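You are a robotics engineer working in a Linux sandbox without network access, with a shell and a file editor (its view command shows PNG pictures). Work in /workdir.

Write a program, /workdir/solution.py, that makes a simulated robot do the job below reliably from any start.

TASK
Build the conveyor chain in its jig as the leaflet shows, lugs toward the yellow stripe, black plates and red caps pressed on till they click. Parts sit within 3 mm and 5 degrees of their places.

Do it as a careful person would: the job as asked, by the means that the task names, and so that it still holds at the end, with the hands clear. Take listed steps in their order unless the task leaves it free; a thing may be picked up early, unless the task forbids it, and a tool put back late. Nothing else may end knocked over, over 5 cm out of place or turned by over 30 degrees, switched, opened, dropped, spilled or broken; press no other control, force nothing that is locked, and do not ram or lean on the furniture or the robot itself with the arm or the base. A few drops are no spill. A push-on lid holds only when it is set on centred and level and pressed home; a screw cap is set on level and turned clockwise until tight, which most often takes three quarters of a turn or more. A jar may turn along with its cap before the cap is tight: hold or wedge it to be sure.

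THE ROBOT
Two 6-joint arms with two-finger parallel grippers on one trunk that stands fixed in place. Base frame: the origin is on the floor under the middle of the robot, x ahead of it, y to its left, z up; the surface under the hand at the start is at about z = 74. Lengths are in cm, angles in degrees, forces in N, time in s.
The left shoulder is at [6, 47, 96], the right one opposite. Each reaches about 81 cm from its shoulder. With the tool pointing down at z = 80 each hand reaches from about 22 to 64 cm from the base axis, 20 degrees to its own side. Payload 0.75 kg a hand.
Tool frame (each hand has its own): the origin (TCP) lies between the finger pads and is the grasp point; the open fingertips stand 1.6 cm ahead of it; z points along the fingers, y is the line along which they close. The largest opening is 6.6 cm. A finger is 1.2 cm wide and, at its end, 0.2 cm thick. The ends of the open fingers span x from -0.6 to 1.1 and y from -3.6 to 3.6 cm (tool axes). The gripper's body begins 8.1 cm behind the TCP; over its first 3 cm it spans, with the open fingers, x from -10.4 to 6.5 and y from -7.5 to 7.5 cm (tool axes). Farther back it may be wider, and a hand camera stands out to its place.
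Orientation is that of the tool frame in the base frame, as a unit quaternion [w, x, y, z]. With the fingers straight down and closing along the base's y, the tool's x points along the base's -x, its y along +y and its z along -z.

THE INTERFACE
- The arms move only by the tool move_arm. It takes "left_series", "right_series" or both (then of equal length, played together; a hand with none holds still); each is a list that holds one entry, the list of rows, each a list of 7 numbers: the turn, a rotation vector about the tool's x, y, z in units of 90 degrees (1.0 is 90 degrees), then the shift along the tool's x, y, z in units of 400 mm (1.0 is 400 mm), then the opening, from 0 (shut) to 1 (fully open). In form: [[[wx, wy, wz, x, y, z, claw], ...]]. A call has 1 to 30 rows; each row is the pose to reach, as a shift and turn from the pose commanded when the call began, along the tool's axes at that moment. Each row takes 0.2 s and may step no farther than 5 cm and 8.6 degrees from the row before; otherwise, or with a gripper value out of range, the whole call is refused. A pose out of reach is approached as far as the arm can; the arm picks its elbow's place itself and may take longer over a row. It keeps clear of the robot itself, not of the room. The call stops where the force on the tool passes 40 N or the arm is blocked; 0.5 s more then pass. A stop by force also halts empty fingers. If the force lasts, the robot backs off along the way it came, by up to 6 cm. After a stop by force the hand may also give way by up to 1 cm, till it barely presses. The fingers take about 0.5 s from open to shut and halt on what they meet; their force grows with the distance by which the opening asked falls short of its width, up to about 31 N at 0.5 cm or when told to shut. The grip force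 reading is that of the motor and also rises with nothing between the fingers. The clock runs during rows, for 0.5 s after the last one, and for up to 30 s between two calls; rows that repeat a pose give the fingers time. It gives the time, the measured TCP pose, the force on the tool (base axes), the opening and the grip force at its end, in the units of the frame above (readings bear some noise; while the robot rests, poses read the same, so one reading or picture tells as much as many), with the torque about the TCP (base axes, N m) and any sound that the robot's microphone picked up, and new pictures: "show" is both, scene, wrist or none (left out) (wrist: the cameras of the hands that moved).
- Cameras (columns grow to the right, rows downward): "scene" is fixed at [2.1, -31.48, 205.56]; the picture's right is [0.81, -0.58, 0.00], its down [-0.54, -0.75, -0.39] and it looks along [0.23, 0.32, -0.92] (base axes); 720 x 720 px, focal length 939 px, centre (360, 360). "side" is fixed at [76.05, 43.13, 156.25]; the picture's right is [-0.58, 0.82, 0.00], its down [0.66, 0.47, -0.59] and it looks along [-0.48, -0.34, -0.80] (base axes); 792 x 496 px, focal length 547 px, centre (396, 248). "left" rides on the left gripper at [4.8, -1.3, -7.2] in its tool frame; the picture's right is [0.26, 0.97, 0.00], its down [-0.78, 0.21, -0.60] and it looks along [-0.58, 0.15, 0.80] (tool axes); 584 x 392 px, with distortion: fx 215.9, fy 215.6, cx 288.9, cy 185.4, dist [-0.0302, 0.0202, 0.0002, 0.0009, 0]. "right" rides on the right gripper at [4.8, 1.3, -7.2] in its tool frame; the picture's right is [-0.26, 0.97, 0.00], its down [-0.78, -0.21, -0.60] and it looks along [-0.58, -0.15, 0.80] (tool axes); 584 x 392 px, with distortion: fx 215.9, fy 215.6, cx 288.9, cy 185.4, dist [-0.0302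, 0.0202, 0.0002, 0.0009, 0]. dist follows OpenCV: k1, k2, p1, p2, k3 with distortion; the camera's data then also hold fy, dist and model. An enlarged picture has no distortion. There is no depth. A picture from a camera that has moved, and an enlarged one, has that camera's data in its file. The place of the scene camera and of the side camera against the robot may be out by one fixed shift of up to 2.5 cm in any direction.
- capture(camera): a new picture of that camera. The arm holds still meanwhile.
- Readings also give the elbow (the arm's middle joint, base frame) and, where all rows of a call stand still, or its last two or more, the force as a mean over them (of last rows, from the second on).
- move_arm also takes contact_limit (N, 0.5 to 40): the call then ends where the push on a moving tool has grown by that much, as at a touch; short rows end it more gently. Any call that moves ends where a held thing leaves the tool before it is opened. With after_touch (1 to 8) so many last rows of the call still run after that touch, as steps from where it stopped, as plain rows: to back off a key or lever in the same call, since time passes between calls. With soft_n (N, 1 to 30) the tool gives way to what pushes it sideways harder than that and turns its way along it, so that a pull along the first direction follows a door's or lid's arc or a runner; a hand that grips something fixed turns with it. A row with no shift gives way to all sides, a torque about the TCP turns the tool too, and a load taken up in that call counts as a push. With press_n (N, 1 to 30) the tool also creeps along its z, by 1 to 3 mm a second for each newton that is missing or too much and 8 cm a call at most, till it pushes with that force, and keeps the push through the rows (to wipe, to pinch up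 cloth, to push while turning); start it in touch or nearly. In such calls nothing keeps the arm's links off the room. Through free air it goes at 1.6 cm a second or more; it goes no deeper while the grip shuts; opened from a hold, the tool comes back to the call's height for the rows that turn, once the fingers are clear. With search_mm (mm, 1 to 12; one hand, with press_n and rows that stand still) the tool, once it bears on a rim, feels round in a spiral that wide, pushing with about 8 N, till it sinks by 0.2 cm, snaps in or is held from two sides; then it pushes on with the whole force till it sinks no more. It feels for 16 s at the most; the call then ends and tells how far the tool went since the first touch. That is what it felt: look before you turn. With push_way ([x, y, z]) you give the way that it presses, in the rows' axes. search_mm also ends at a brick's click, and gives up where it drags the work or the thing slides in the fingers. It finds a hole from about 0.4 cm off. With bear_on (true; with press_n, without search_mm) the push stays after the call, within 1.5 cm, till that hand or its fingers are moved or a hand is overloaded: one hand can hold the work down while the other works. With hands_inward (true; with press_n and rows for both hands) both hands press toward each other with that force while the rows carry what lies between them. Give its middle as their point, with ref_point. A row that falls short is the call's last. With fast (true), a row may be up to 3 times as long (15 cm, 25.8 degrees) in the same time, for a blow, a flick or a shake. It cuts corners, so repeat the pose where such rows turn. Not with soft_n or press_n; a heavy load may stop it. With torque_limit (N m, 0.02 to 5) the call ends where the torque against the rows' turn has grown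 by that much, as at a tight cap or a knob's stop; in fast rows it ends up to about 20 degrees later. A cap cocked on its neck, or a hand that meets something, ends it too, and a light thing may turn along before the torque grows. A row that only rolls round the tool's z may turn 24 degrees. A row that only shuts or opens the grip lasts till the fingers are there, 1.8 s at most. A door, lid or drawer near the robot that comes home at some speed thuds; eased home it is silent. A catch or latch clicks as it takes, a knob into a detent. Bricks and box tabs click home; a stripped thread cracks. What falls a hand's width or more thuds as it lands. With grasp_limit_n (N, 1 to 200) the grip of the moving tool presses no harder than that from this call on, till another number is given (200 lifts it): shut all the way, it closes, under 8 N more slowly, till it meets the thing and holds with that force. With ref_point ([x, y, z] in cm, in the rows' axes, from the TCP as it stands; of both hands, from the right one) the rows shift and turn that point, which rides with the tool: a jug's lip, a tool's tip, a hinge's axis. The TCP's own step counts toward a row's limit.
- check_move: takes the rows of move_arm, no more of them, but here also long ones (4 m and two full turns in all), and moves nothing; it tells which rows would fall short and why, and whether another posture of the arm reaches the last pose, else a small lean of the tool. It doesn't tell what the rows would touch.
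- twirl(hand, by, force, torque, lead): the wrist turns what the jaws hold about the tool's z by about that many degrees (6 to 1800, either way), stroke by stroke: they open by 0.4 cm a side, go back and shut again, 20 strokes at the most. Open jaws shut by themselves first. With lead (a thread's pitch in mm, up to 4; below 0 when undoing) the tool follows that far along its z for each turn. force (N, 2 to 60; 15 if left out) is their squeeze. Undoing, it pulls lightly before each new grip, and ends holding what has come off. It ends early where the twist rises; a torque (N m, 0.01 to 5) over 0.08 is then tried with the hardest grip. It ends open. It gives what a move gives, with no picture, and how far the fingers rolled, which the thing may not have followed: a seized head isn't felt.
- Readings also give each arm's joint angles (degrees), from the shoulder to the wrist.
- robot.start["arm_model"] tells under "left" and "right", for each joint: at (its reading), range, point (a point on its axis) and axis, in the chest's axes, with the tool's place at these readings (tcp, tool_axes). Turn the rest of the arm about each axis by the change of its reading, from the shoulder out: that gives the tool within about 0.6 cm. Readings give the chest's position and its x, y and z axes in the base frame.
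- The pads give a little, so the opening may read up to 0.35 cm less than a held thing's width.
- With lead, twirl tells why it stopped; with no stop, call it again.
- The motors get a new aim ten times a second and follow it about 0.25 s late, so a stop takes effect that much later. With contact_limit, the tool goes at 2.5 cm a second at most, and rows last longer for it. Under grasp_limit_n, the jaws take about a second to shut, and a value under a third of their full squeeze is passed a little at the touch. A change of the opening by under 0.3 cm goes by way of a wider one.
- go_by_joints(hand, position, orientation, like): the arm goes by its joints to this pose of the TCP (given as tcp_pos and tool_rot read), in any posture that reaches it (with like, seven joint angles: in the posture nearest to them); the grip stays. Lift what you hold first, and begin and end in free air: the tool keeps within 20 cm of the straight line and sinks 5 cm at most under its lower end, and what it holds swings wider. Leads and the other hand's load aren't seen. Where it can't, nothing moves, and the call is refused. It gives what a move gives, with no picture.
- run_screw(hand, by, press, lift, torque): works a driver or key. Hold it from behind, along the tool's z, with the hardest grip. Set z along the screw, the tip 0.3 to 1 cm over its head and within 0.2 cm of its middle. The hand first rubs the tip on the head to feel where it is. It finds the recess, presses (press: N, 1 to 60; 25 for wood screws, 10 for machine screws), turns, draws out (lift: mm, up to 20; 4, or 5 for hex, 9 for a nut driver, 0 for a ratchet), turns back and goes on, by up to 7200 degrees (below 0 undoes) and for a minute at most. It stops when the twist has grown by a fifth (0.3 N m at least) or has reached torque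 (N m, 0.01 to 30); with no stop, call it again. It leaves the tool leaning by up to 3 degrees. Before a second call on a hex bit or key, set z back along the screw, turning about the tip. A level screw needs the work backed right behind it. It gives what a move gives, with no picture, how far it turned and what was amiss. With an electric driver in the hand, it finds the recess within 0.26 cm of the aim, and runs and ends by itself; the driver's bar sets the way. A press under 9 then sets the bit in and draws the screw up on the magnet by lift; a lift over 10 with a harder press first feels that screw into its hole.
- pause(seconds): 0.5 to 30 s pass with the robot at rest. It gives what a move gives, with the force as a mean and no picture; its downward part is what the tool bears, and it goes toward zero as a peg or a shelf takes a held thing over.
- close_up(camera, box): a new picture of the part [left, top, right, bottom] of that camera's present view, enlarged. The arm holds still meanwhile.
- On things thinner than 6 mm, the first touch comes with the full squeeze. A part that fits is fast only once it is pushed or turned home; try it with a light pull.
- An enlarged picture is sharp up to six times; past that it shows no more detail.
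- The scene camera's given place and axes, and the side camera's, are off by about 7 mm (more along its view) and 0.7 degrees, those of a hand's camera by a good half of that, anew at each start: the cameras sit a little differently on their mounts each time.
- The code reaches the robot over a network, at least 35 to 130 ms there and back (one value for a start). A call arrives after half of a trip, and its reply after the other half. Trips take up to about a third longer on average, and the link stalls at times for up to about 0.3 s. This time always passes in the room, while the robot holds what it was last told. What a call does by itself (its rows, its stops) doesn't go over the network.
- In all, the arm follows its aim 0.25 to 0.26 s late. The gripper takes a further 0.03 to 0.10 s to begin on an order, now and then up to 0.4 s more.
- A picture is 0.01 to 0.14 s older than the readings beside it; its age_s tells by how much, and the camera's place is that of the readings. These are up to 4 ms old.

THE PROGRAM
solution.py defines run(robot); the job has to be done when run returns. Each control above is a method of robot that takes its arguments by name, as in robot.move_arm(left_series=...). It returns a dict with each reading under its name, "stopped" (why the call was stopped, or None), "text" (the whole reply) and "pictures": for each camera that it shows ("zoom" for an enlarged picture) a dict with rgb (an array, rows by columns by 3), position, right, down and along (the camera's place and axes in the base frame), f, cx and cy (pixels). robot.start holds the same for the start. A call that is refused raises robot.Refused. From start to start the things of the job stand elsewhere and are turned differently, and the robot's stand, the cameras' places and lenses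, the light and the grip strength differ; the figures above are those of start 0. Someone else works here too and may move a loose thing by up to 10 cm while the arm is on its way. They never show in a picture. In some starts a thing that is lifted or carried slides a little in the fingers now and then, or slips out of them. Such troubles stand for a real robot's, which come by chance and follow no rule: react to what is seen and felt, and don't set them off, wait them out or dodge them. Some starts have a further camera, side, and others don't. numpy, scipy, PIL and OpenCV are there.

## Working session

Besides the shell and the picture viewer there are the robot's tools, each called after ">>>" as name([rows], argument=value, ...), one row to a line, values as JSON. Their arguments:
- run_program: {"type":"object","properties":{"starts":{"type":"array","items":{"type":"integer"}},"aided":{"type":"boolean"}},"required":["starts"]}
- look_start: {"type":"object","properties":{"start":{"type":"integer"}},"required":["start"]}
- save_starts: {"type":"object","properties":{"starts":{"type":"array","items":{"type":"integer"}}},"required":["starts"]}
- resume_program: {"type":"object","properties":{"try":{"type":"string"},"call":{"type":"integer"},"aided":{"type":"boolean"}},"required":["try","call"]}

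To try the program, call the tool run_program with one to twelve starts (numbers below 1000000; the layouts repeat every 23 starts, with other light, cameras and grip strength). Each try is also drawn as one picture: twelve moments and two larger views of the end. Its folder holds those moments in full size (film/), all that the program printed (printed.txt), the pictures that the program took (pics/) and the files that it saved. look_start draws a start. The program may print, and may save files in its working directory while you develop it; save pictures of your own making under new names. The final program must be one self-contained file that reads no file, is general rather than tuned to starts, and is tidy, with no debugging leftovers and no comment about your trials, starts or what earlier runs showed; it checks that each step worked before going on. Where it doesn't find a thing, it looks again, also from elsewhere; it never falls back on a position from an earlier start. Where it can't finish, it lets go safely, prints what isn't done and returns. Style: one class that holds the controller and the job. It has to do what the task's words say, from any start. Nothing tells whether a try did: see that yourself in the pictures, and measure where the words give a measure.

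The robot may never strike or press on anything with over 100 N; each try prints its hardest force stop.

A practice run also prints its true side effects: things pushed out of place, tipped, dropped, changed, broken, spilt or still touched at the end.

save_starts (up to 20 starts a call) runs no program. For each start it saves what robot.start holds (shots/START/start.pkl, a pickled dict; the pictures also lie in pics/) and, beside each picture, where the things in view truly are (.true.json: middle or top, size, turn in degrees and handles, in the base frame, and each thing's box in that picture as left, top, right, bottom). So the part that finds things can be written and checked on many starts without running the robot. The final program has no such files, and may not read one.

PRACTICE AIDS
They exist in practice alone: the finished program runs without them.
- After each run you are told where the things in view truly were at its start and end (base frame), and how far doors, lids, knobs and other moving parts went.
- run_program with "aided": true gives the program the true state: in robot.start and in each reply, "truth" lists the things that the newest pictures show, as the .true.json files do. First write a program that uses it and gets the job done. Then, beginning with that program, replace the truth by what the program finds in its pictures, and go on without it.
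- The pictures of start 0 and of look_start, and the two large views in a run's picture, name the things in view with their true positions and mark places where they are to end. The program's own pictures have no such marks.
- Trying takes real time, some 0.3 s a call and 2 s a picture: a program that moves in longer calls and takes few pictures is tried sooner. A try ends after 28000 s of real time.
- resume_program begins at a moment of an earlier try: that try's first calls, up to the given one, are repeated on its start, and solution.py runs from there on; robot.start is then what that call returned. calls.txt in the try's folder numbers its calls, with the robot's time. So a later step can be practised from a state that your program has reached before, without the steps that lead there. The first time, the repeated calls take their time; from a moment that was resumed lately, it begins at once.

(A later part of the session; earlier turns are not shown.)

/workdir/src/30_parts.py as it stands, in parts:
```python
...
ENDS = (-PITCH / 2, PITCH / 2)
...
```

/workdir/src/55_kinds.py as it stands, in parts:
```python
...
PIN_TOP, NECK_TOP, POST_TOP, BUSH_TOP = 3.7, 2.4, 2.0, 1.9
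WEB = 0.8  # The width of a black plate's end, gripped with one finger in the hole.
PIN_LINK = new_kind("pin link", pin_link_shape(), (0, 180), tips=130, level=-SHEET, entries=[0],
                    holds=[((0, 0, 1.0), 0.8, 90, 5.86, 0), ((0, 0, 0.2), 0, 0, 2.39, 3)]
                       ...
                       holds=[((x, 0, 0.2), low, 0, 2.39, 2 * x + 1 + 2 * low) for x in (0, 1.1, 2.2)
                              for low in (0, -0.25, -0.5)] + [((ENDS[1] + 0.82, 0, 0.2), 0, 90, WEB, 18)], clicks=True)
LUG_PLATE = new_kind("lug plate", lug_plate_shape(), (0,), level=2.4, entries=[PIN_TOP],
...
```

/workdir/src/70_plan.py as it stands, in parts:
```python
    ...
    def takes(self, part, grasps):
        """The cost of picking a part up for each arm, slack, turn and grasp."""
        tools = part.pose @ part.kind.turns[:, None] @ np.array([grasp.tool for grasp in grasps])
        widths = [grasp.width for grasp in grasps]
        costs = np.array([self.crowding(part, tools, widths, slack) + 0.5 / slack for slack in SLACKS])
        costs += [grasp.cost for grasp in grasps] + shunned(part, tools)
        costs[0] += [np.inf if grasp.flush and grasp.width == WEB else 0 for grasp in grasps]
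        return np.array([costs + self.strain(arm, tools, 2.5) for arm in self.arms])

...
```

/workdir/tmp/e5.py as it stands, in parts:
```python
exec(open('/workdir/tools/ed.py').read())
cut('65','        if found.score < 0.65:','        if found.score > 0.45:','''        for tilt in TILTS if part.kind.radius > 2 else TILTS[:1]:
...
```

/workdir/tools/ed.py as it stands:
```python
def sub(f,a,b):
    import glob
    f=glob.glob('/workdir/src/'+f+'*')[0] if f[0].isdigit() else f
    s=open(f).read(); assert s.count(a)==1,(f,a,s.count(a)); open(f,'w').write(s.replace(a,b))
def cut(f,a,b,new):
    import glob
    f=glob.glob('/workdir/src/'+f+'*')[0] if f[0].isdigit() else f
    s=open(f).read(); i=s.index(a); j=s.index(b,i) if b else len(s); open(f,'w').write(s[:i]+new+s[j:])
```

```bash
cd /workdir; cat > tmp/e.py <<'EOF'
exec(open('/workdir/tools/ed.py').read())
sub('55', "WEB = 0.8  # The width of a black plate's end, gripped with one finger in the hole.\n", "")
sub('55', " + [((ENDS[1] + 0.82, 0, 0.2), 0, 90, WEB, 18)], clicks=True)", ", clicks=True)")
sub('70', "        costs[0] += [np.inf if grasp.flush and grasp.width == WEB else 0 for grasp in grasps]\n", "")
EOF
python3 tmp/e.py; grep -n WEB src/*.py; diff -r keep/src026 src; ./mk; python3 -c "import solution"; cat tools/dev.py; cat sq
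```

```text
diff -r keep/src026/00_head.py src/00_head.py
14c14
< WORK_AREA = np.array([[17.0, -50.0], [80.0, 62.0]])
---
> WORK_AREA = np.array([[20.0, -50.0], [78.0, 54.0]])
diff -r keep/src026/30_parts.py src/30_parts.py
102c102,103
< def block_solids(corners, low, high):
---
> def blocks_shape(*blocks):
>     """Blocks that stand on the floor, each (x0, x1, y0, y1, height)."""
104,105c105,107
<     add_prism(shape, corners, low, high)
<     return shape.solids
---
>     for *sides, height in blocks:
>         add_prism(shape, oblong(*sides), 0, height)
>     return shape
diff -r keep/src026/55_kinds.py src/55_kinds.py
71c71,72
< TABLE_TOP = block_solids(oblong(-200, 200, -200, 200), 0, TABLE)
---
> TABLE_TOP = blocks_shape((-200, 200, -200, 200, TABLE)).solids
> SURROUNDINGS = blocks_shape((-50, 18.5, -60, 60, 83), (-50, 100, 68, 90, 150), (-50, 100, -90, -68, 150))
diff -r keep/src026/60_class.py src/60_class.py
202,204c202,204
<             start = fit(shape, self.jig, [picture], doubt * 4, 24, hiders, tool[:3, 3], start).pose
<             again = fit(shape, self.jig, [picture], doubt, 8, hiders, tool[:3, 3], start)
<             found = max(found, again, key=lambda one: one.score)
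---
>             start = fit(shape, self.jig, [picture], doubt * 10, 24, hiders, tool[:3, 3], start).pose
>             again, freer = (fit(shape, self.jig, [picture], doubt * k, 8, hiders, tool[:3, 3], start) for k in (1, 10))
>             found = better(max(found, again, key=lambda one: one.score), freer)
216c216
<         spot = np.array([*spot, TABLE])
---
>         spot = np.array([*np.clip(spot, *WORK_AREA), TABLE])
diff -r keep/src026/65_scan.py src/65_scan.py
7a8,12
>     def surroundings(self):
>         """The solids of the robot's own base and of what may stand beside the table."""
>         base = pose(np.mean([arm.errors[AT_BASE] for arm in self.arms], axis=0))
>         return solids_at(SURROUNDINGS, base)
> 
diff -r keep/src026/70_plan.py src/70_plan.py
3,4c3,4
<     def strain(self, arm, tools):
<         """A cost for each pose that grows toward the joints' limits and is infinite beyond them."""
---
>     def strain(self, arm, tools, stretch=0.0):
>         """A cost for each pose that grows toward the joints' limits and is infinite `stretch` degrees beyond them."""
9,10c9,10
<         costs = 2 * np.exp(-np.abs(room) / 8) + 8 * tools[..., 2, 1] ** 2
<         return np.where((room > 0) & (tools[..., 2, 2] < -0.6), costs, np.inf)
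---
>         costs = np.where(room > 0, 2 * np.exp(-room / 8), 2 - 5 * room) + 8 * tools[..., 2, 1] ** 2
>         return np.where((room > -stretch) & (tools[..., 2, 2] < -0.6), costs, np.inf)
14,15c14
<         edge = 18.5 + np.mean([arm.errors[AT_BASE][0] for arm in self.arms])
<         solids = self.obstacles(part) + block_solids(oblong(-50, edge, -60, 60), 0, 83) + TABLE_TOP
---
>         solids = self.obstacles(part) + self.surroundings() + TABLE_TOP
39c38
<         return np.array([costs + self.strain(arm, tools) for arm in self.arms])
---
>         return np.array([costs + self.strain(arm, tools, 2.5) for arm in self.arms])
diff -r keep/src026/80_job.py src/80_job.py
64a65,66
>         elif arm.opening == 0:
>             self.set_opening(arm, arm.width + 1)


# ======== development hooks (not part of the final program)
import pickle, time, traceback, sys, copy
np.set_printoptions(suppress=True, linewidth=200, precision=2)
LIMIT = [1500, 3600]
LOG = []; TXT = open('log.txt', 'w'); STATE = dict(n=0, t=0, t0=time.time())
def dbg(*a): print('[%d]' % STATE['n'], *a, file=TXT, flush=True)
def fmt(T): return '(%.2f %.2f %.2f y%.1f t%.1f)' % (*T[:3, 3], yaw_of(T), tilt_of(T))
def fg(g): return '<%.1f %.1f %.1f | %.2f %.2f %.2f>' % (*np.degrees(g[:3]), *g[3:])
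def who(k=2):
    f = sys._getframe(k); out = []
    while f and len(out) < 5:
        if f.f_code.co_name not in ('send', 'drive', 'follow', 'snap', 'look', 'call', 'w', '_snap', '_send'): out.append(f.f_code.co_name)
        f = f.f_back
    return '<'.join(out[:3])
class Spy:
    def __init__(s, r): s.r = r; s.start = r.start; s.Refused = r.Refused
    def __getattr__(s, name):
        def call(**k):
            STATE['n'] += 1; STATE['m'] = STATE.get('m', 0) + 1
            if STATE['m'] > LIMIT[0] or time.time() - STATE['t0'] > LIMIT[1]: raise KeyboardInterrupt
            r = getattr(s.r, name)(**k); STATE['last'] = r; STATE['t'] = r.get('time_s', STATE['t'])
            if name == 'move_arm':
                odd = {a: b for a, b in r.items() if a not in s.start and 'mean force' not in a and 'allow a turn' not in a and a not in ('truth', 'stops so far')}
                if odd or r['stopped']: dbg('REPLY', r['stopped'], odd)
            elif r.get('heard'): dbg('REPLY', name, dict(heard='pic ' + str(r['heard'])))
            return r
        return call
_fit = fit
def fit(shape, guess, pictures, doubt, reach=8, hiders=(), *a, **k):
    f = _fit(shape, guess, pictures, doubt, reach, hiders, *a, **k); n = getattr(pictures[0], 'n', -1)
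    name = next((q.name for q in globals().get('KINDS', []) if q.shape is shape), 'jig' if len(shape.edges) > 600 else 'other')
    LOG.append(dict(what='fit', n=n, name=name, guess=guess, pose=f.pose, score=f.score, count=f.count, camera=pictures[0].camera.copy(), who=who()))
    v = visible_edges(shape, f.pose, pictures[0], hiders)
    if len(v.index): o, w = edges_near(pictures[0], v, 3); LOG[-1]['dots'] = (v.pixels.astype(np.float32), (w * np.exp(-.5 * (o / 1.1) ** 2)).max(1).astype(np.float16))
    if f.count: dbg('  fit', name, who(), 's=%.2f n=%d' % (f.score, f.count), fmt(f.pose), fg(gap(f.pose, guess)))
    return f
__snap, __send = ChainBuilder.snap, ChainBuilder.send
def _snap(self, arm, box):
    p = __snap(self, arm, box); p.n = STATE['n']
    LOG.append(dict(what='pic', n=p.n, side=arm.side, camera=p.camera.copy(), f=p.f, centre=p.centre, joints=arm.joints, width=arm.width, eye=arm.eye, jig=self.jig, who=who(), errors=arm.errors.copy(), built=len(self.built), held=arm.held and (arm.held.kind.name, arm.held.grip.copy()), truth=STATE['last'].get('truth')))
    return p
def _send(self, arm, aims, **k):
    q0 = arm.joints
    try: return __send(self, arm, aims, **k)
    finally:
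        r = STATE['last']; c = joints_at(arm, aims[-1])
        LOG.append(dict(what='move', n=STATE['n'], side=arm.side, q0=q0, q=arm.joints, c=c, rows=len(aims), lag=arm.lag.copy(), who=who(), tool=true_tool(arm), F=r.get(arm.side + '_wrist_force'), t=STATE['t'], J=np.array(r[arm.side + '_joint angles'])[[0, 1, 3, 4, 5, 6]]))
        dbg(arm.side[0], who(), len(aims), fmt(true_tool(arm) @ pose(axes=DOWN)), 'lag', (c - arm.joints).round(1), 'F', r.get(arm.side + '_wrist_force'), 'w', arm.width)
ChainBuilder.snap, ChainBuilder.send = _snap, _send
__land = ChainBuilder.land
def w(self, arm, goal, *a, **k):
    r = __land(self, arm, goal, *a, **k); dbg('  miss', fg(gap(goal, true_tool(arm))), 'elbow %.0f' % arm.joints[2]); LOG[-1]['miss'] = gap(goal, true_tool(arm)); return r
ChainBuilder.land = w
import io
def _known(): return list(KINDS) + list(SEATS) + [g for k in KINDS for g in k.grasps]+[g for k in KINDS for g in k.righting]
SAVED = {}; RESUME = None
def _save(job):
    ids = {id(o): i for i, o in enumerate(_known())}
    class P(pickle.Pickler):
        def persistent_id(s, o): return ids.get(id(o))
    for a in job.arms: a.view.rgb = None
    b = io.BytesIO(); P(b).dump({k: v for k, v in job.__dict__.items() if k != 'robot'}); SAVED[STATE['n']] = b.getvalue()
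def _load(job, data):
    K = _known()
    class U(pickle.Unpickler):
        def persistent_load(s, i): return K[i]
    job.__dict__.update(U(io.BytesIO(data)).load())
def _hook(name):
    f = getattr(ChainBuilder, name)
    def call(self, *a, **k):
        _save(self); return f(self, *a, **k)
    setattr(ChainBuilder, name, call)
_hook('advance'); _hook('recover')
def run(robot):
    if RESUME:
        job = ChainBuilder.__new__(ChainBuilder); job.robot = Spy(robot); STATE['n'] = RESUME[1]
        _load(job, RESUME[0])
    else: job = ChainBuilder(Spy(robot))
    try: job.work()
    except KeyboardInterrupt: print('DEV LIMIT')
    except Exception: print(traceback.format_exc()[-900:])
    finally:
        pickle.dump(LOG, open('log.pkl', 'wb')); pickle.dump(SAVED, open('states.pkl', 'wb'))
        print('built', len(job.built), 'calls', STATE['n'], 'sim %.0f real %.0f cpu %.0f' % (STATE['t'], time.time() - STATE['t0'], time.process_time()))
#!/bin/sh
/workdir/sm "$@" | sed -E 's/\| [A-Z][0-9] [lr][0-9]+(\([0-9]\))? ok ?//g; s/\| [A-Z][0-9] [lr][0-9]+>(\([0-9]\))? [lr][0-9]+ ok ?//g' | cut -c1-${W:-1500}
```

>>> run_program(starts=[72,76,55,56,57,58,59,60,61,63,64,65], aided=true)

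```text
start 72: the program ran to its end; ended at 1243 s after 809 calls; force stops 0; side effects: none; picture: runs/030_start72/film.png
truly, at the start (base frame, cm): pin link middle [56.7, 9.9, 76.1], turned -137.0 degrees; lug plate middle [72.3, -22.3, 75.0], turned -66.0 degrees; pin link middle [31.2, -21.0, 76.1], turned 85.0 degrees; lug plate middle [55.6, -26.5, 76.4], turned -86.0 degrees; bush link middle [36.3, 45.7, 75.2], turned -103.0 degrees; bush link middle [38.6, 32.8, 75.2], turned -81.0 degrees; bush link middle [30.6, 30.6, 75.2], turned -56.0 degrees; white chain roller middle [35.1, 10.5, 74.8], turned 49.0 degrees; white chain roller middle [39.8, -0.5, 74.8], turned 117.0 degrees; white chain roller middle [32.0, -1.3, 74.8], turned -8.0 degrees; white chain roller middle [57.6, 20.2, 74.8], turned 44.0 degrees; white chain roller middle [39.8, -19.3, 74.8], turned 74.0 degrees; white chain roller middle [29.2, 8.8, 74.8], turned 174.0 degrees; red pin cap middle [37.8, -30.7, 74.6], turned -89.0 degrees; red pin cap middle [31.8, -5.7, 74.6], turned 72.0 degrees; red pin cap middle [43.8, -39.7, 74.6], turned 108.0 degrees
truly, at the end (base frame, cm): pin link middle [47.2, 9.7, 77.7], turned -90.0 degrees; lug plate middle [47.7, -0.4, 79.4], turned -90.0 degrees; pin link middle [47.2, -0.4, 77.7], turned -90.0 degrees; lug plate middle [47.7, 9.7, 79.4], turned -90.0 degrees; bush link middle [47.2, 14.8, 77.2], turned 90.0 degrees; bush link middle [47.2, 4.6, 77.2], turned 90.0 degrees; bush link middle [47.2, -5.5, 77.2], turned 90.0 degrees; white chain roller middle [47.2, 17.4, 77.2], turned 59.0 degrees; white chain roller middle [47.2, -2.9, 77.2], turned 108.0 degrees; white chain roller middle [47.2, 2.1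, 77.2], turned 24.0 degrees; white chain roller middle [47.2, 7.1, 77.2], turned 33.0 degrees; white chain roller middle [47.2, -8.0, 77.2], turned -34.0 degrees; white chain roller middle [47.2, 12.3, 77.2], turned -56.0 degrees; red pin cap middle [47.2, 2.1, 79.5], turned 62.0 degrees; red pin cap middle [47.2, 12.3, 79.5], turned 162.0 degrees; red pin cap middle [47.2, -3.0, 79.5], turned -21.0 degrees
built 20 calls 809 sim 1243 real 1918 cpu 212

start 76: the program ran to its end; ended at 1337 s after 904 calls; force stops 0; side effects: none; picture: runs/030_start76/film.png
truly, at the start (base frame, cm): pin link middle [30.3, 14.5, 76.1], turned 58.0 degrees; lug plate middle [41.7, -23.2, 76.4], turned -86.0 degrees; pin link middle [55.1, 2.2, 76.1], turned 111.0 degrees; lug plate middle [48.4, -13.1, 75.0], turned -21.0 degrees; bush link middle [31.7, 50.4, 75.2], turned -116.0 degrees; bush link middle [33.4, 40.7, 75.2], turned -102.0 degrees; bush link middle [24.5, 28.0, 75.2], turned -73.0 degrees; white chain roller middle [26.3, -8.9, 74.8], turned -173.0 degrees; white chain roller middle [34.0, 0.3, 74.8], turned 39.0 degrees; white chain roller middle [55.1, 10.1, 74.8], turned -110.0 degrees; white chain roller middle [51.2, 25.8, 74.8], turned -23.0 degrees; white chain roller middle [36.0, -5.1, 74.8], turned -76.0 degrees; white chain roller middle [28.5, -3.2, 74.8], turned 64.0 degrees; red pin cap middle [24.1, -32.8, 74.6], turned -17.0 degrees; red pin cap middle [49.1, 6.7, 74.6], turned 84.0 degrees; red pin cap middle [49.5, 0.4, 74.6], turned 36.0 degrees
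truly, at the end (base frame, cm): pin link middle [42.2, 14.7, 77.7], turned -90.0 degrees; lug plate middle [42.7, 14.7, 79.4], turned -90.0 degrees; pin link middle [42.2, 4.6, 77.7], turned 90.0 degrees; lug plate middle [42.7, 4.6, 79.4], turned -90.0 degrees; bush link middle [42.2, 19.8, 77.2], turned -90.0 degrees; bush link middle [42.2, 9.7, 77.2], turned 90.0 degrees; bush link middle [42.2, -0.5, 77.2], turned 90.0 degrees; white chain roller middle [42.2, -3.0, 77.2], turned 76.0 degrees; white chain roller middle [42.2, 17.3, 77.2], turned -10.0 degrees; white chain roller middle [42.2, 7.1, 77.2], turned -80.0 degrees; white chain roller middle [42.2, 22.4, 77.2], turned 146.0 degrees; white chain roller middle [42.2, 2.1, 77.2], turned -47.0 degrees; white chain roller middle [42.2, 12.2, 77.2], turned 74.0 degrees; red pin cap middle [42.2, 2.0, 79.5], turned 173.0 degrees; red pin cap middle [42.2, 17.3, 79.5], turned 157.0 degrees; red pin cap middle [42.2, 12.2, 79.5], turned 108.0 degrees
built 20 calls 904 sim 1336 real 2055 cpu 209

start 55: the program ran to its end; ended at 1227 s after 813 calls; force stops 0; side effects: none; picture: runs/030_start55/film.png
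truly, at the start (base frame, cm): pin link middle [21.0, 23.7, 76.1], turned 110.0 degrees; lug plate middle [37.2, -19.3, 76.4], turned -90.0 degrees; pin link middle [48.0, 27.8, 76.1], turned -128.0 degrees; lug plate middle [47.5, -2.8, 75.0], turned -14.0 degrees; bush link middle [27.7, 45.9, 75.2], turned -131.0 degrees; bush link middle [27.5, 24.2, 75.2], turned -71.0 degrees; bush link middle [20.5, 38.0, 75.2], turned -72.0 degrees; white chain roller middle [26.3, 3.7, 74.8], turned -109.0 degrees; white chain roller middle [46.2, 6.4, 74.8], turned 8.0 degrees; white chain roller middle [26.6, -33.4, 74.8], turned 9.0 degrees; white chain roller middle [48.8, 16.5, 74.8], turned 18.0 degrees; white chain roller middle [27.2, 10.9, 74.8], turned -121.0 degrees; white chain roller middle [36.1, -32.3, 74.8], turned 179.0 degrees; red pin cap middle [21.9, -19.8, 74.6], turned 177.0 degrees; red pin cap middle [44.7, -10.9, 74.6], turned -132.0 degrees; red pin cap middle [42.3, -28.8, 74.6], turned 1.0 degrees
truly, at the end (base frame, cm): pin link middle [37.2, 4.6, 77.7], turned -90.0 degrees; lug plate middle [37.7, 4.6, 79.4], turned -90.0 degrees; pin link middle [37.2, 14.7, 77.7], turned -90.0 degrees; lug plate middle [37.7, 14.7, 79.4], turned -90.0 degrees; bush link middle [37.2, 19.8, 77.2], turned -90.0 degrees; bush link middle [37.2, 9.6, 77.2], turned 90.0 degrees; bush link middle [37.2, -0.5, 77.2], turned 90.0 degrees; white chain roller middle [37.2, 12.2, 77.2], turned 90.0 degrees; white chain roller middle [37.1, 7.1, 77.2], turned 0.0 degrees; white chain roller middle [37.2, -3.1, 77.2], turned -120.0 degrees; white chain roller middle [37.2, 22.3, 77.2], turned 150.0 degrees; white chain roller middle [37.1, 17.3, 77.2], turned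 145.0 degrees; white chain roller middle [37.2, 2.0, 77.2], turned 15.0 degrees; red pin cap middle [37.2, 2.0, 79.5], turned 60.0 degrees; red pin cap middle [37.2, 12.2, 79.5], turned 178.0 degrees; red pin cap middle [37.2, 7.1, 79.5], turned 131.0 degrees
built 20 calls 813 sim 1227 real 1948 cpu 208

start 56: the program ran to its end; ended at 1124 s after 804 calls; force stops 0; side effects: none; picture: runs/030_start56/film.png
truly, at the start (base frame, cm): pin link middle [58.3, 30.5, 76.1], turned 169.0 degrees; lug plate middle [39.8, -17.4, 76.4], turned -89.0 degrees; pin link middle [42.0, 2.0, 76.1], turned 87.0 degrees; lug plate middle [52.6, -17.3, 75.4], turned 179.0 degrees; bush link middle [36.8, 52.1, 75.2], turned -83.0 degrees; bush link middle [37.4, 32.7, 75.2], turned -99.0 degrees; bush link middle [30.3, 35.2, 75.2], turned -104.0 degrees; white chain roller middle [31.3, 7.0, 74.8], turned 157.0 degrees; white chain roller middle [40.6, -30.0, 74.8], turned -48.0 degrees; white chain roller middle [39.2, 15.6, 74.8], turned -98.0 degrees; white chain roller middle [39.3, 24.1, 74.8], turned -6.0 degrees; white chain roller middle [60.5, 23.2, 74.8], turned -74.0 degrees; white chain roller middle [56.2, 7.0, 74.8], turned 115.0 degrees; red pin cap middle [30.0, 16.6, 74.6], turned -48.0 degrees; red pin cap middle [40.1, 19.9, 74.6], turned 100.0 degrees; red pin cap middle [41.3, 10.2, 74.6], turned -178.0 degrees
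truly, at the end (base frame, cm): pin link middle [47.2, 19.8, 77.7], turned 90.0 degrees; lug plate middle [47.7, 19.8, 79.4], turned -90.0 degrees; pin link middle [47.2, 9.6, 77.7], turned 90.0 degrees; lug plate middle [47.7, 9.6, 79.4], turned -90.0 degrees; bush link middle [47.2, 24.8, 77.2], turned -90.0 degrees; bush link middle [47.2, 14.7, 77.2], turned 91.0 degrees; bush link middle [47.2, 4.5, 77.2], turned 90.0 degrees; white chain roller middle [47.1, 17.2, 77.2], turned -91.0 degrees; white chain roller middle [47.2, 1.9, 77.2], turned 84.0 degrees; white chain roller middle [47.2, 22.3, 77.2], turned -87.0 degrees; white chain roller middle [47.2, 27.4, 77.2], turned -95.0 degrees; white chain roller middle [47.2, 12.1, 77.2], turned -82.0 degrees; white chain roller middle [47.2, 7.0, 77.2], turned 126.0 degrees; red pin cap middle [47.2, 17.2, 79.5], turned -156.0 degrees; red pin cap middle [47.2, 22.3, 79.5], turned -8.0 degrees; red pin cap middle [47.2, 12.1, 79.5], turned 174.0 degrees
built 20 calls 804 sim 1124 real 1751 cpu 145

start 57: the program ran to its end; ended at 1125 s after 801 calls; force stops 0; side effects: none; picture: runs/030_start57/film.png
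truly, at the start (base frame, cm): pin link middle [53.4, 23.5, 76.1], turned 34.0 degrees; lug plate middle [51.7, -24.3, 76.4], turned -97.0 degrees; pin link middle [36.0, -18.2, 76.1], turned -37.0 degrees; lug plate middle [64.3, -25.9, 75.4], turned -27.0 degrees; bush link middle [31.6, 47.3, 75.2], turned -101.0 degrees; bush link middle [31.5, 23.3, 75.2], turned -104.0 degrees; bush link middle [24.1, 39.3, 75.2], turned -82.0 degrees; white chain roller middle [32.2, -25.9, 74.8], turned -145.0 degrees; white chain roller middle [51.2, -15.1, 74.8], turned -121.0 degrees; white chain roller middle [25.8, 2.6, 74.8], turned 166.0 degrees; white chain roller middle [31.8, -4.0, 74.8], turned 89.0 degrees; white chain roller middle [32.8, -33.4, 74.8], turned 12.0 degrees; white chain roller middle [27.2, 8.5, 74.8], turned -127.0 degrees; red pin cap middle [51.4, 1.5, 74.6], turned 24.0 degrees; red pin cap middle [56.8, -7.0, 74.6], turned 62.0 degrees; red pin cap middle [46.4, -38.5, 74.6], turned 0.0 degrees
truly, at the end (base frame, cm): pin link middle [42.2, 9.7, 77.7], turned 90.0 degrees; lug plate middle [42.7, 9.7, 79.4], turned -90.0 degrees; pin link middle [42.2, -0.4, 77.7], turned 90.0 degrees; lug plate middle [42.7, -0.4, 79.4], turned -90.0 degrees; bush link middle [42.2, 14.8, 77.2], turned 89.0 degrees; bush link middle [42.2, -5.5, 77.2], turned 90.0 degrees; bush link middle [42.2, 4.6, 77.2], turned 89.0 degrees; white chain roller middle [42.2, -3.0, 77.2], turned 83.0 degrees; white chain roller middle [42.1, 2.1, 77.2], turned -133.0 degrees; white chain roller middle [42.1, 12.3, 77.2], turned -165.0 degrees; white chain roller middle [42.2, 7.1, 77.2], turned 117.0 degrees; white chain roller middle [42.2, -8.1, 77.2], turned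 -180.0 degrees; white chain roller middle [42.2, 17.4, 77.2], turned -17.0 degrees; red pin cap middle [42.2, 12.3, 79.5], turned 115.0 degrees; red pin cap middle [42.2, 7.2, 79.5], turned 66.0 degrees; red pin cap middle [42.2, -3.0, 79.5], turned -89.0 degrees
built 20 calls 801 sim 1125 real 1774 cpu 134

start 58: the program ran to its end; ended at 1116 s after 797 calls; force stops 0; side effects: none; picture: runs/030_start58/film.png
truly, at the start (base frame, cm): pin link middle [24.8, 37.4, 76.1], turned -19.0 degrees; lug plate middle [40.2, -13.1, 75.2], turned 22.0 degrees; pin link middle [29.4, -5.0, 76.1], turned -30.0 degrees; lug plate middle [49.7, -19.4, 76.4], turned -93.0 degrees; bush link middle [34.3, 51.3, 75.2], turned -98.0 degrees; bush link middle [31.8, 29.1, 75.2], turned -76.0 degrees; bush link middle [25.8, 46.1, 75.2], turned -105.0 degrees; white chain roller middle [53.5, 6.8, 74.8], turned -52.0 degrees; white chain roller middle [49.7, 15.1, 74.8], turned -108.0 degrees; white chain roller middle [30.9, 4.8, 74.8], turned -42.0 degrees; white chain roller middle [66.2, -14.2, 74.8], turned 23.0 degrees; white chain roller middle [32.9, 13.8, 74.8], turned -22.0 degrees; white chain roller middle [33.0, -16.6, 74.8], turned 5.0 degrees; red pin cap middle [29.3, -30.1, 74.6], turned 166.0 degrees; red pin cap middle [41.8, -31.2, 74.6], turned -169.0 degrees; red pin cap middle [48.3, 1.1, 74.6], turned -104.0 degrees
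truly, at the end (base frame, cm): pin link middle [42.2, 4.6, 77.7], turned 90.0 degrees; lug plate middle [42.7, 14.7, 79.4], turned -90.0 degrees; pin link middle [42.2, 14.8, 77.7], turned 90.0 degrees; lug plate middle [42.7, 4.6, 79.4], turned -90.0 degrees; bush link middle [42.2, 19.8, 77.2], turned -90.0 degrees; bush link middle [42.2, -0.5, 77.2], turned 90.0 degrees; bush link middle [42.2, 9.7, 77.2], turned 90.0 degrees; white chain roller middle [42.2, 7.1, 77.2], turned 0.0 degrees; white chain roller middle [42.2, 17.3, 77.2], turned -156.0 degrees; white chain roller middle [42.2, 12.2, 77.2], turned -31.0 degrees; white chain roller middle [42.2, -3.0, 77.2], turned 75.0 degrees; white chain roller middle [42.2, 22.3, 77.2], turned -11.0 degrees; white chain roller middle [42.2, 2.0, 77.2], turned 117.0 degrees; red pin cap middle [42.2, 7.1, 79.5], turned -64.0 degrees; red pin cap middle [42.2, 2.0, 79.5], turned -49.0 degrees; red pin cap middle [42.2, 17.3, 79.5], turned -51.0 degrees
built 20 calls 797 sim 1116 real 1703 cpu 186

start 59: the program ran to its end; ended at 1321 s after 891 calls; force stops 0; side effects: none; picture: runs/030_start59/film.png
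truly, at the start (base frame, cm): pin link middle [59.9, 21.5, 76.1], turned -172.0 degrees; lug plate middle [48.1, -25.1, 76.4], turned -84.0 degrees; pin link middle [35.3, -15.3, 76.1], turned 103.0 degrees; lug plate middle [55.6, -24.4, 76.4], turned -87.0 degrees; bush link middle [36.4, 40.4, 75.2], turned -97.0 degrees; bush link middle [41.8, 22.4, 75.2], turned -130.0 degrees; bush link middle [31.5, 33.9, 75.2], turned -82.0 degrees; white chain roller middle [28.0, -6.1, 74.8], turned 149.0 degrees; white chain roller middle [58.2, -6.1, 74.8], turned -126.0 degrees; white chain roller middle [35.6, 2.2, 74.8], turned 107.0 degrees; white chain roller middle [64.0, -10.9, 74.8], turned 167.0 degrees; white chain roller middle [32.1, 11.1, 74.8], turned -104.0 degrees; white chain roller middle [53.9, 11.6, 74.8], turned 108.0 degrees; red pin cap middle [33.1, -24.9, 74.6], turned 89.0 degrees; red pin cap middle [53.6, -11.8, 74.6], turned -79.0 degrees; red pin cap middle [55.5, 5.5, 74.6], turned -98.0 degrees
truly, at the end (base frame, cm): pin link middle [47.2, 9.7, 77.7], turned -90.0 degrees; lug plate middle [47.7, 9.7, 79.4], turned -90.0 degrees; pin link middle [47.2, -0.4, 77.7], turned -90.0 degrees; lug plate middle [47.7, -0.4, 79.4], turned -90.0 degrees; bush link middle [47.2, 14.8, 77.2], turned 89.0 degrees; bush link middle [47.2, -5.5, 77.2], turned 91.0 degrees; bush link middle [47.2, 4.6, 77.2], turned 90.0 degrees; white chain roller middle [47.2, 2.1, 77.2], turned -161.0 degrees; white chain roller middle [47.1, -3.0, 77.2], turned -137.0 degrees; white chain roller middle [47.2, 12.3, 77.2], turned 119.0 degrees; white chain roller middle [47.2, -8.1, 77.2], turned -123.0 degrees; white chain roller middle [47.2, 17.3, 77.2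], turned 178.0 degrees; white chain roller middle [47.2, 7.2, 77.2], turned 98.0 degrees; red pin cap middle [47.2, 2.1, 79.5], turned -57.0 degrees; red pin cap middle [47.2, 7.2, 79.5], turned -112.0 degrees; red pin cap middle [47.2, 12.3, 79.5], turned -170.0 degrees
built 20 calls 891 sim 1321 real 1977 cpu 205

start 60: the program ran to its end; ended at 1177 s after 801 calls; force stops 0; side effects: none; picture: runs/030_start60/film.png
truly, at the start (base frame, cm): pin link middle [38.2, 20.7, 76.1], turned 38.0 degrees; lug plate middle [44.4, -20.6, 75.4], turned -62.0 degrees; pin link middle [59.8, 6.6, 76.1], turned -125.0 degrees; lug plate middle [55.0, -23.3, 76.4], turned -103.0 degrees; bush link middle [38.6, 42.2, 75.2], turned -104.0 degrees; bush link middle [38.5, 30.7, 75.2], turned -103.0 degrees; bush link middle [30.4, 35.3, 75.2], turned -62.0 degrees; white chain roller middle [30.2, 3.7, 74.8], turned -25.0 degrees; white chain roller middle [29.7, 23.3, 74.8], turned 11.0 degrees; white chain roller middle [32.6, -14.5, 74.8], turned 160.0 degrees; white chain roller middle [59.6, -10.1, 74.8], turned 82.0 degrees; white chain roller middle [37.2, 0.2, 74.8], turned 58.0 degrees; white chain roller middle [30.1, -28.7, 74.8], turned -129.0 degrees; red pin cap middle [60.3, -1.5, 74.6], turned 41.0 degrees; red pin cap middle [40.0, -5.2, 74.6], turned 65.0 degrees; red pin cap middle [51.8, -13.6, 74.6], turned 114.0 degrees
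truly, at the end (base frame, cm): pin link middle [47.2, 9.7, 77.7], turned -90.0 degrees; lug plate middle [47.7, -0.4, 79.4], turned -90.0 degrees; pin link middle [47.2, -0.4, 77.7], turned -90.0 degrees; lug plate middle [47.7, 9.7, 79.4], turned -90.0 degrees; bush link middle [47.2, 14.8, 77.2], turned 90.0 degrees; bush link middle [47.2, 4.6, 77.2], turned 90.0 degrees; bush link middle [47.2, -5.5, 77.2], turned 90.0 degrees; white chain roller middle [47.2, 7.1, 77.2], turned 7.0 degrees; white chain roller middle [47.2, 17.3, 77.2], turned -116.0 degrees; white chain roller middle [47.2, 2.1, 77.2], turned 75.0 degrees; white chain roller middle [47.2, -8.1, 77.2], turned 57.0 degrees; white chain roller middle [47.2, 12.3, 77.2], turned 129.0 degrees; white chain roller middle [47.2, -3.0, 77.2], turned 108.0 degrees; red pin cap middle [47.2, -3.0, 79.5], turned 136.0 degrees; red pin cap middle [47.2, 12.3, 79.5], turned 119.0 degrees; red pin cap middle [47.2, 7.2, 79.5], turned 89.0 degrees
built 20 calls 801 sim 1177 real 1844 cpu 201

start 61: the program ran to its end; ended at 1346 s after 864 calls; force stops 0; side effects: none; picture: runs/030_start61/film.png
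truly, at the start (base frame, cm): pin link middle [62.8, 44.2, 76.1], turned 95.0 degrees; lug plate middle [44.6, -21.7, 75.2], turned -107.0 degrees; pin link middle [60.6, 4.1, 76.1], turned -73.0 degrees; lug plate middle [49.1, -36.1, 75.2], turned 56.0 degrees; bush link middle [40.7, 45.2, 75.2], turned -105.0 degrees; bush link middle [36.5, 35.8, 75.2], turned -112.0 degrees; bush link middle [30.3, 31.0, 75.2], turned -76.0 degrees; white chain roller middle [32.8, 6.2, 74.8], turned 3.0 degrees; white chain roller middle [30.2, 10.9, 74.8], turned 87.0 degrees; white chain roller middle [33.3, -33.3, 74.8], turned -54.0 degrees; white chain roller middle [54.6, 16.6, 74.8], turned 50.0 degrees; white chain roller middle [38.0, 8.5, 74.8], turned 152.0 degrees; white chain roller middle [34.7, 18.8, 74.8], turned -81.0 degrees; red pin cap middle [40.1, 2.2, 74.6], turned 95.0 degrees; red pin cap middle [60.7, -7.4, 74.6], turned 57.0 degrees; red pin cap middle [33.1, -8.2, 74.6], turned 123.0 degrees
truly, at the end (base frame, cm): pin link middle [47.2, 9.8, 77.7], turned 90.0 degrees; lug plate middle [47.7, 9.7, 79.4], turned -90.0 degrees; pin link middle [47.2, -0.4, 77.7], turned 90.0 degrees; lug plate middle [47.7, -0.4, 79.4], turned -90.0 degrees; bush link middle [47.2, 14.8, 77.2], turned 90.0 degrees; bush link middle [47.2, 4.7, 77.2], turned 90.0 degrees; bush link middle [47.2, -5.5, 77.2], turned 90.0 degrees; white chain roller middle [47.2, -3.0, 77.2], turned -1.0 degrees; white chain roller middle [47.2, 12.3, 77.2], turned -99.0 degrees; white chain roller middle [47.2, -8.0, 77.2], turned 161.0 degrees; white chain roller middle [47.1, 7.2, 77.2], turned -16.0 degrees; white chain roller middle [47.2, 2.1, 77.2], turned 70.0 degrees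; white chain roller middle [47.2, 17.4, 77.2], turned 92.0 degrees; red pin cap middle [47.2, 12.3, 79.5], turned 129.0 degrees; red pin cap middle [47.2, -3.0, 79.5], turned 31.0 degrees; red pin cap middle [47.2, 7.2, 79.5], turned 140.0 degrees
built 20 calls 864 sim 1346 real 1992 cpu 189

start 63: the program ran to its end; ended at 1332 s after 856 calls; force stops 0; side effects: none; picture: runs/030_start63/film.png
truly, at the start (base frame, cm): pin link middle [58.2, 17.9, 76.1], turned 66.0 degrees; lug plate middle [42.2, -24.9, 75.4], turned -2.0 degrees; pin link middle [29.3, 11.1, 76.1], turned 92.0 degrees; lug plate middle [64.0, -33.6, 75.0], turned 51.0 degrees; bush link middle [36.1, 46.3, 75.2], turned -85.0 degrees; bush link middle [35.8, 19.5, 75.2], turned -63.0 degrees; bush link middle [32.6, 29.8, 75.2], turned -76.0 degrees; white chain roller middle [35.5, -12.6, 74.8], turned -177.0 degrees; white chain roller middle [46.5, -37.6, 74.8], turned 8.0 degrees; white chain roller middle [41.0, -38.0, 74.8], turned 165.0 degrees; white chain roller middle [58.1, -0.5, 74.8], turned 139.0 degrees; white chain roller middle [29.4, -21.0, 74.8], turned 110.0 degrees; white chain roller middle [63.2, -10.3, 74.8], turned 21.0 degrees; red pin cap middle [40.4, 1.9, 74.6], turned -38.0 degrees; red pin cap middle [37.2, 7.0, 74.6], turned -50.0 degrees; red pin cap middle [38.2, 10.7, 74.6], turned 91.0 degrees
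truly, at the end (base frame, cm): pin link middle [47.2, -0.4, 77.7], turned 90.0 degrees; lug plate middle [47.7, 9.7, 79.4], turned -90.0 degrees; pin link middle [47.2, 9.8, 77.7], turned -90.0 degrees; lug plate middle [47.7, -0.4, 79.4], turned -90.0 degrees; bush link middle [47.2, 14.8, 77.2], turned 90.0 degrees; bush link middle [47.2, -5.5, 77.2], turned -90.0 degrees; bush link middle [47.2, 4.7, 77.2], turned 90.0 degrees; white chain roller middle [47.2, 17.4, 77.2], turned 146.0 degrees; white chain roller middle [47.2, 2.1, 77.2], turned 135.0 degrees; white chain roller middle [47.2, 7.2, 77.2], turned 110.0 degrees; white chain roller middle [47.2, -8.1, 77.2], turned -176.0 degrees; white chain roller middle [47.2, 12.3, 77.2], turned 15.0 degrees; white chain roller middle [47.2, -3.0, 77.2], turned 6.0 degrees; red pin cap middle [47.2, 2.1, 79.5], turned -33.0 degrees; red pin cap middle [47.2, 7.2, 79.5], turned -70.0 degrees; red pin cap middle [47.2, 12.3, 79.5], turned -165.0 degrees
built 20 calls 856 sim 1332 real 1985 cpu 260

start 64: the program ran to its end; ended at 1241 s after 840 calls; force stops 0; side effects: none; picture: runs/030_start64/film.png
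truly, at the start (base frame, cm): pin link middle [53.7, 16.8, 76.1], turned -67.0 degrees; lug plate middle [59.7, -21.2, 75.0], turned 82.0 degrees; pin link middle [54.5, 7.0, 76.1], turned 107.0 degrees; lug plate middle [36.3, -16.0, 75.2], turned -94.0 degrees; bush link middle [27.5, 50.1, 75.2], turned -115.0 degrees; bush link middle [25.7, 28.7, 75.2], turned -106.0 degrees; bush link middle [24.8, 39.9, 75.2], turned -59.0 degrees; white chain roller middle [28.5, 17.2, 74.8], turned 37.0 degrees; white chain roller middle [38.1, -29.1, 74.8], turned 134.0 degrees; white chain roller middle [28.0, -15.8, 74.8], turned 5.0 degrees; white chain roller middle [52.7, 26.3, 74.8], turned 92.0 degrees; white chain roller middle [35.1, 22.0, 74.8], turned -13.0 degrees; white chain roller middle [34.6, 11.8, 74.8], turned -83.0 degrees; red pin cap middle [24.4, 6.3, 74.6], turned 83.0 degrees; red pin cap middle [52.8, -8.9, 74.6], turned -63.0 degrees; red pin cap middle [48.4, -8.1, 74.6], turned -48.0 degrees
truly, at the end (base frame, cm): pin link middle [42.2, 14.7, 77.7], turned -90.0 degrees; lug plate middle [42.7, 14.7, 79.4], turned -90.0 degrees; pin link middle [42.2, 4.6, 77.7], turned 90.0 degrees; lug plate middle [42.7, 4.6, 79.4], turned -90.0 degrees; bush link middle [42.2, 19.8, 77.2], turned -90.0 degrees; bush link middle [42.2, 9.7, 77.2], turned 90.0 degrees; bush link middle [42.2, -0.5, 77.2], turned 90.0 degrees; white chain roller middle [42.2, 17.3, 77.2], turned 167.0 degrees; white chain roller middle [42.2, -3.0, 77.2], turned 21.0 degrees; white chain roller middle [42.2, 2.1, 77.2], turned -146.0 degrees; white chain roller middle [42.2, 7.1, 77.2], turned 87.0 degrees; white chain roller middle [42.2, 22.4, 77.2], turned -5.0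 degrees; white chain roller middle [42.2, 12.2, 77.2], turned -80.0 degrees; red pin cap middle [42.2, 17.3, 79.5], turned 122.0 degrees; red pin cap middle [42.2, 2.1, 79.5], turned -55.0 degrees; red pin cap middle [42.2, 7.1, 79.5], turned -100.0 degrees
built 20 calls 840 sim 1241 real 1932 cpu 196

start 65: the program ran to its end; ended at 1249 s after 808 calls; force stops 0; side effects: none; picture: runs/030_start65/film.png
truly, at the start (base frame, cm): pin link middle [29.7, 25.8, 76.1], turned -126.0 degrees; lug plate middle [54.3, -24.2, 76.4], turned -89.0 degrees; pin link middle [33.8, -1.7, 76.1], turned 120.0 degrees; lug plate middle [61.8, -24.1, 76.4], turned -92.0 degrees; bush link middle [37.0, 41.7, 75.2], turned -94.0 degrees; bush link middle [37.0, 24.0, 75.2], turned -97.0 degrees; bush link middle [28.2, 35.3, 75.2], turned -86.0 degrees; white chain roller middle [42.3, -19.2, 74.8], turned 88.0 degrees; white chain roller middle [57.4, 10.8, 74.8], turned 105.0 degrees; white chain roller middle [27.0, -9.1, 74.8], turned -58.0 degrees; white chain roller middle [55.6, -6.4, 74.8], turned 67.0 degrees; white chain roller middle [34.7, 11.4, 74.8], turned 171.0 degrees; white chain roller middle [39.1, -31.1, 74.8], turned 46.0 degrees; red pin cap middle [29.0, 8.1, 74.6], turned -153.0 degrees; red pin cap middle [28.1, 1.3, 74.6], turned 86.0 degrees; red pin cap middle [35.8, -22.0, 74.6], turned 82.0 degrees
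truly, at the end (base frame, cm): pin link middle [47.2, 9.7, 77.7], turned 90.0 degrees; lug plate middle [47.7, 9.7, 79.4], turned -90.0 degrees; pin link middle [47.2, -0.4, 77.7], turned 90.0 degrees; lug plate middle [47.7, -0.4, 79.4], turned -90.0 degrees; bush link middle [47.2, 14.8, 77.2], turned 90.0 degrees; bush link middle [47.2, -5.5, 77.2], turned 90.0 degrees; bush link middle [47.2, 4.6, 77.2], turned 90.0 degrees; white chain roller middle [47.2, 2.1, 77.2], turned -180.0 degrees; white chain roller middle [47.2, 12.3, 77.2], turned 154.0 degrees; white chain roller middle [47.2, 7.2, 77.2], turned -30.0 degrees; white chain roller middle [47.2, -8.1, 77.2], turned 35.0 degrees; white chain roller middle [47.2, 17.4, 77.2], turned -61.0 degrees; white chain roller middle [47.2, -2.9, 77.2], turned -42.0 degrees; red pin cap middle [47.2, 12.3, 79.5], turned 55.0 degrees; red pin cap middle [47.2, 7.2, 79.5], turned 144.0 degrees; red pin cap middle [47.2, 2.1, 79.5], turned 168.0 degrees
built 20 calls 808 sim 1249 real 1823 cpu 158
```

```bash
cd /workdir; cp -r src keep/src030; ./sq 030
```

```text
start55: [2363242] | R1 l298 !303:R was lost from sight! l305 {313 found (24.97 18.85 74.03 y24.4 t0.3)} l313 ok | R4 r428 seat0.54 {805 tamp [0.04 0.04 0.21]}
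start56: [2363242] | R4 l396 seat0.49 | K4 l527(15) ok {796 tamp [0.02 0.03 0.16]}
start57: [2363242] 
start58: [2363242] | K4 l557(20) ok 
start59: [2363242] | B2 l204 !217:held thing left tool! {227 found (32.04 28.79 74.06 y78.2 t1.5)} ok l230 ok | R2 l376 !381:R was lost from sight! l383 {391 found (54.89 17.04 73.90 y97.3 t5.2)} l391 ok | C2 r782 810:pop seat0.32 {814 shows} {816 tamp [0.02 0.03 0.21]} 
start60: [2363242] | R0 l261 !261:cannot reach that far! l263 ok | R4 r419 seat0.55 {747 tamp [0.01 0.01 0.24]} | C4 r753>(12) r769 ok
start61: [2363242] | P3 l115>(14) r134 ok | B4 l240 !274:cannot reach that far! seat0.15 seat0.07 r284 ok | K4 l596>(15) r616 ok 
start63: [2363242] | P3 l136 {145 found (53.86 10.34 73.96 y59.4 t0.3)} l145 ok | R4 r438 seat0.50 | K2 l535 l537 ok | K4 l575>(10) !585:K slipped out of fingers! {595 found (56.41 33.54 74.14 y-26.8 t6.2)} l595>(9) r612 ok 
start64: [2363242] | P1 l97 e4 ok | P3 l149 e4 ok | R0 l295 !299:R was lost from sight! l301 {309 found (57.88 17.85 73.95 y-53.0 t0.0)} l309 ok | K4 l579(18) ok 
start65: [2363242] | P3 r110 e3 ok | K4 l542>(25) r563 ok 
start72: [2363242] | R2 l336 !354:R slipped out of fingers! ok | K4 l531(15) ok | L3 r624>(23) r644 ok | C1 l672 !679:C was lost from sight! l681 {689 found (32.97 -12.74 74.22 y20.4 t0.3)} l689 ok 
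start76: [2363242] | P3 r130>(11) l150 ok | R4 r425 seat0.53 | L3 r644>(7) !658:held thing left tool! {672 found (46.11 -16.38 74.25 y93.4 t10.5)} r672 ok | C1 l703 !710:C was lost from sight! l712 {721 found (54.85 4.69 74.03 y-83.0 t0.3)} l721 ok {785 tamp [0.01 0.01 0.07]} l797 809:pop ok 
```

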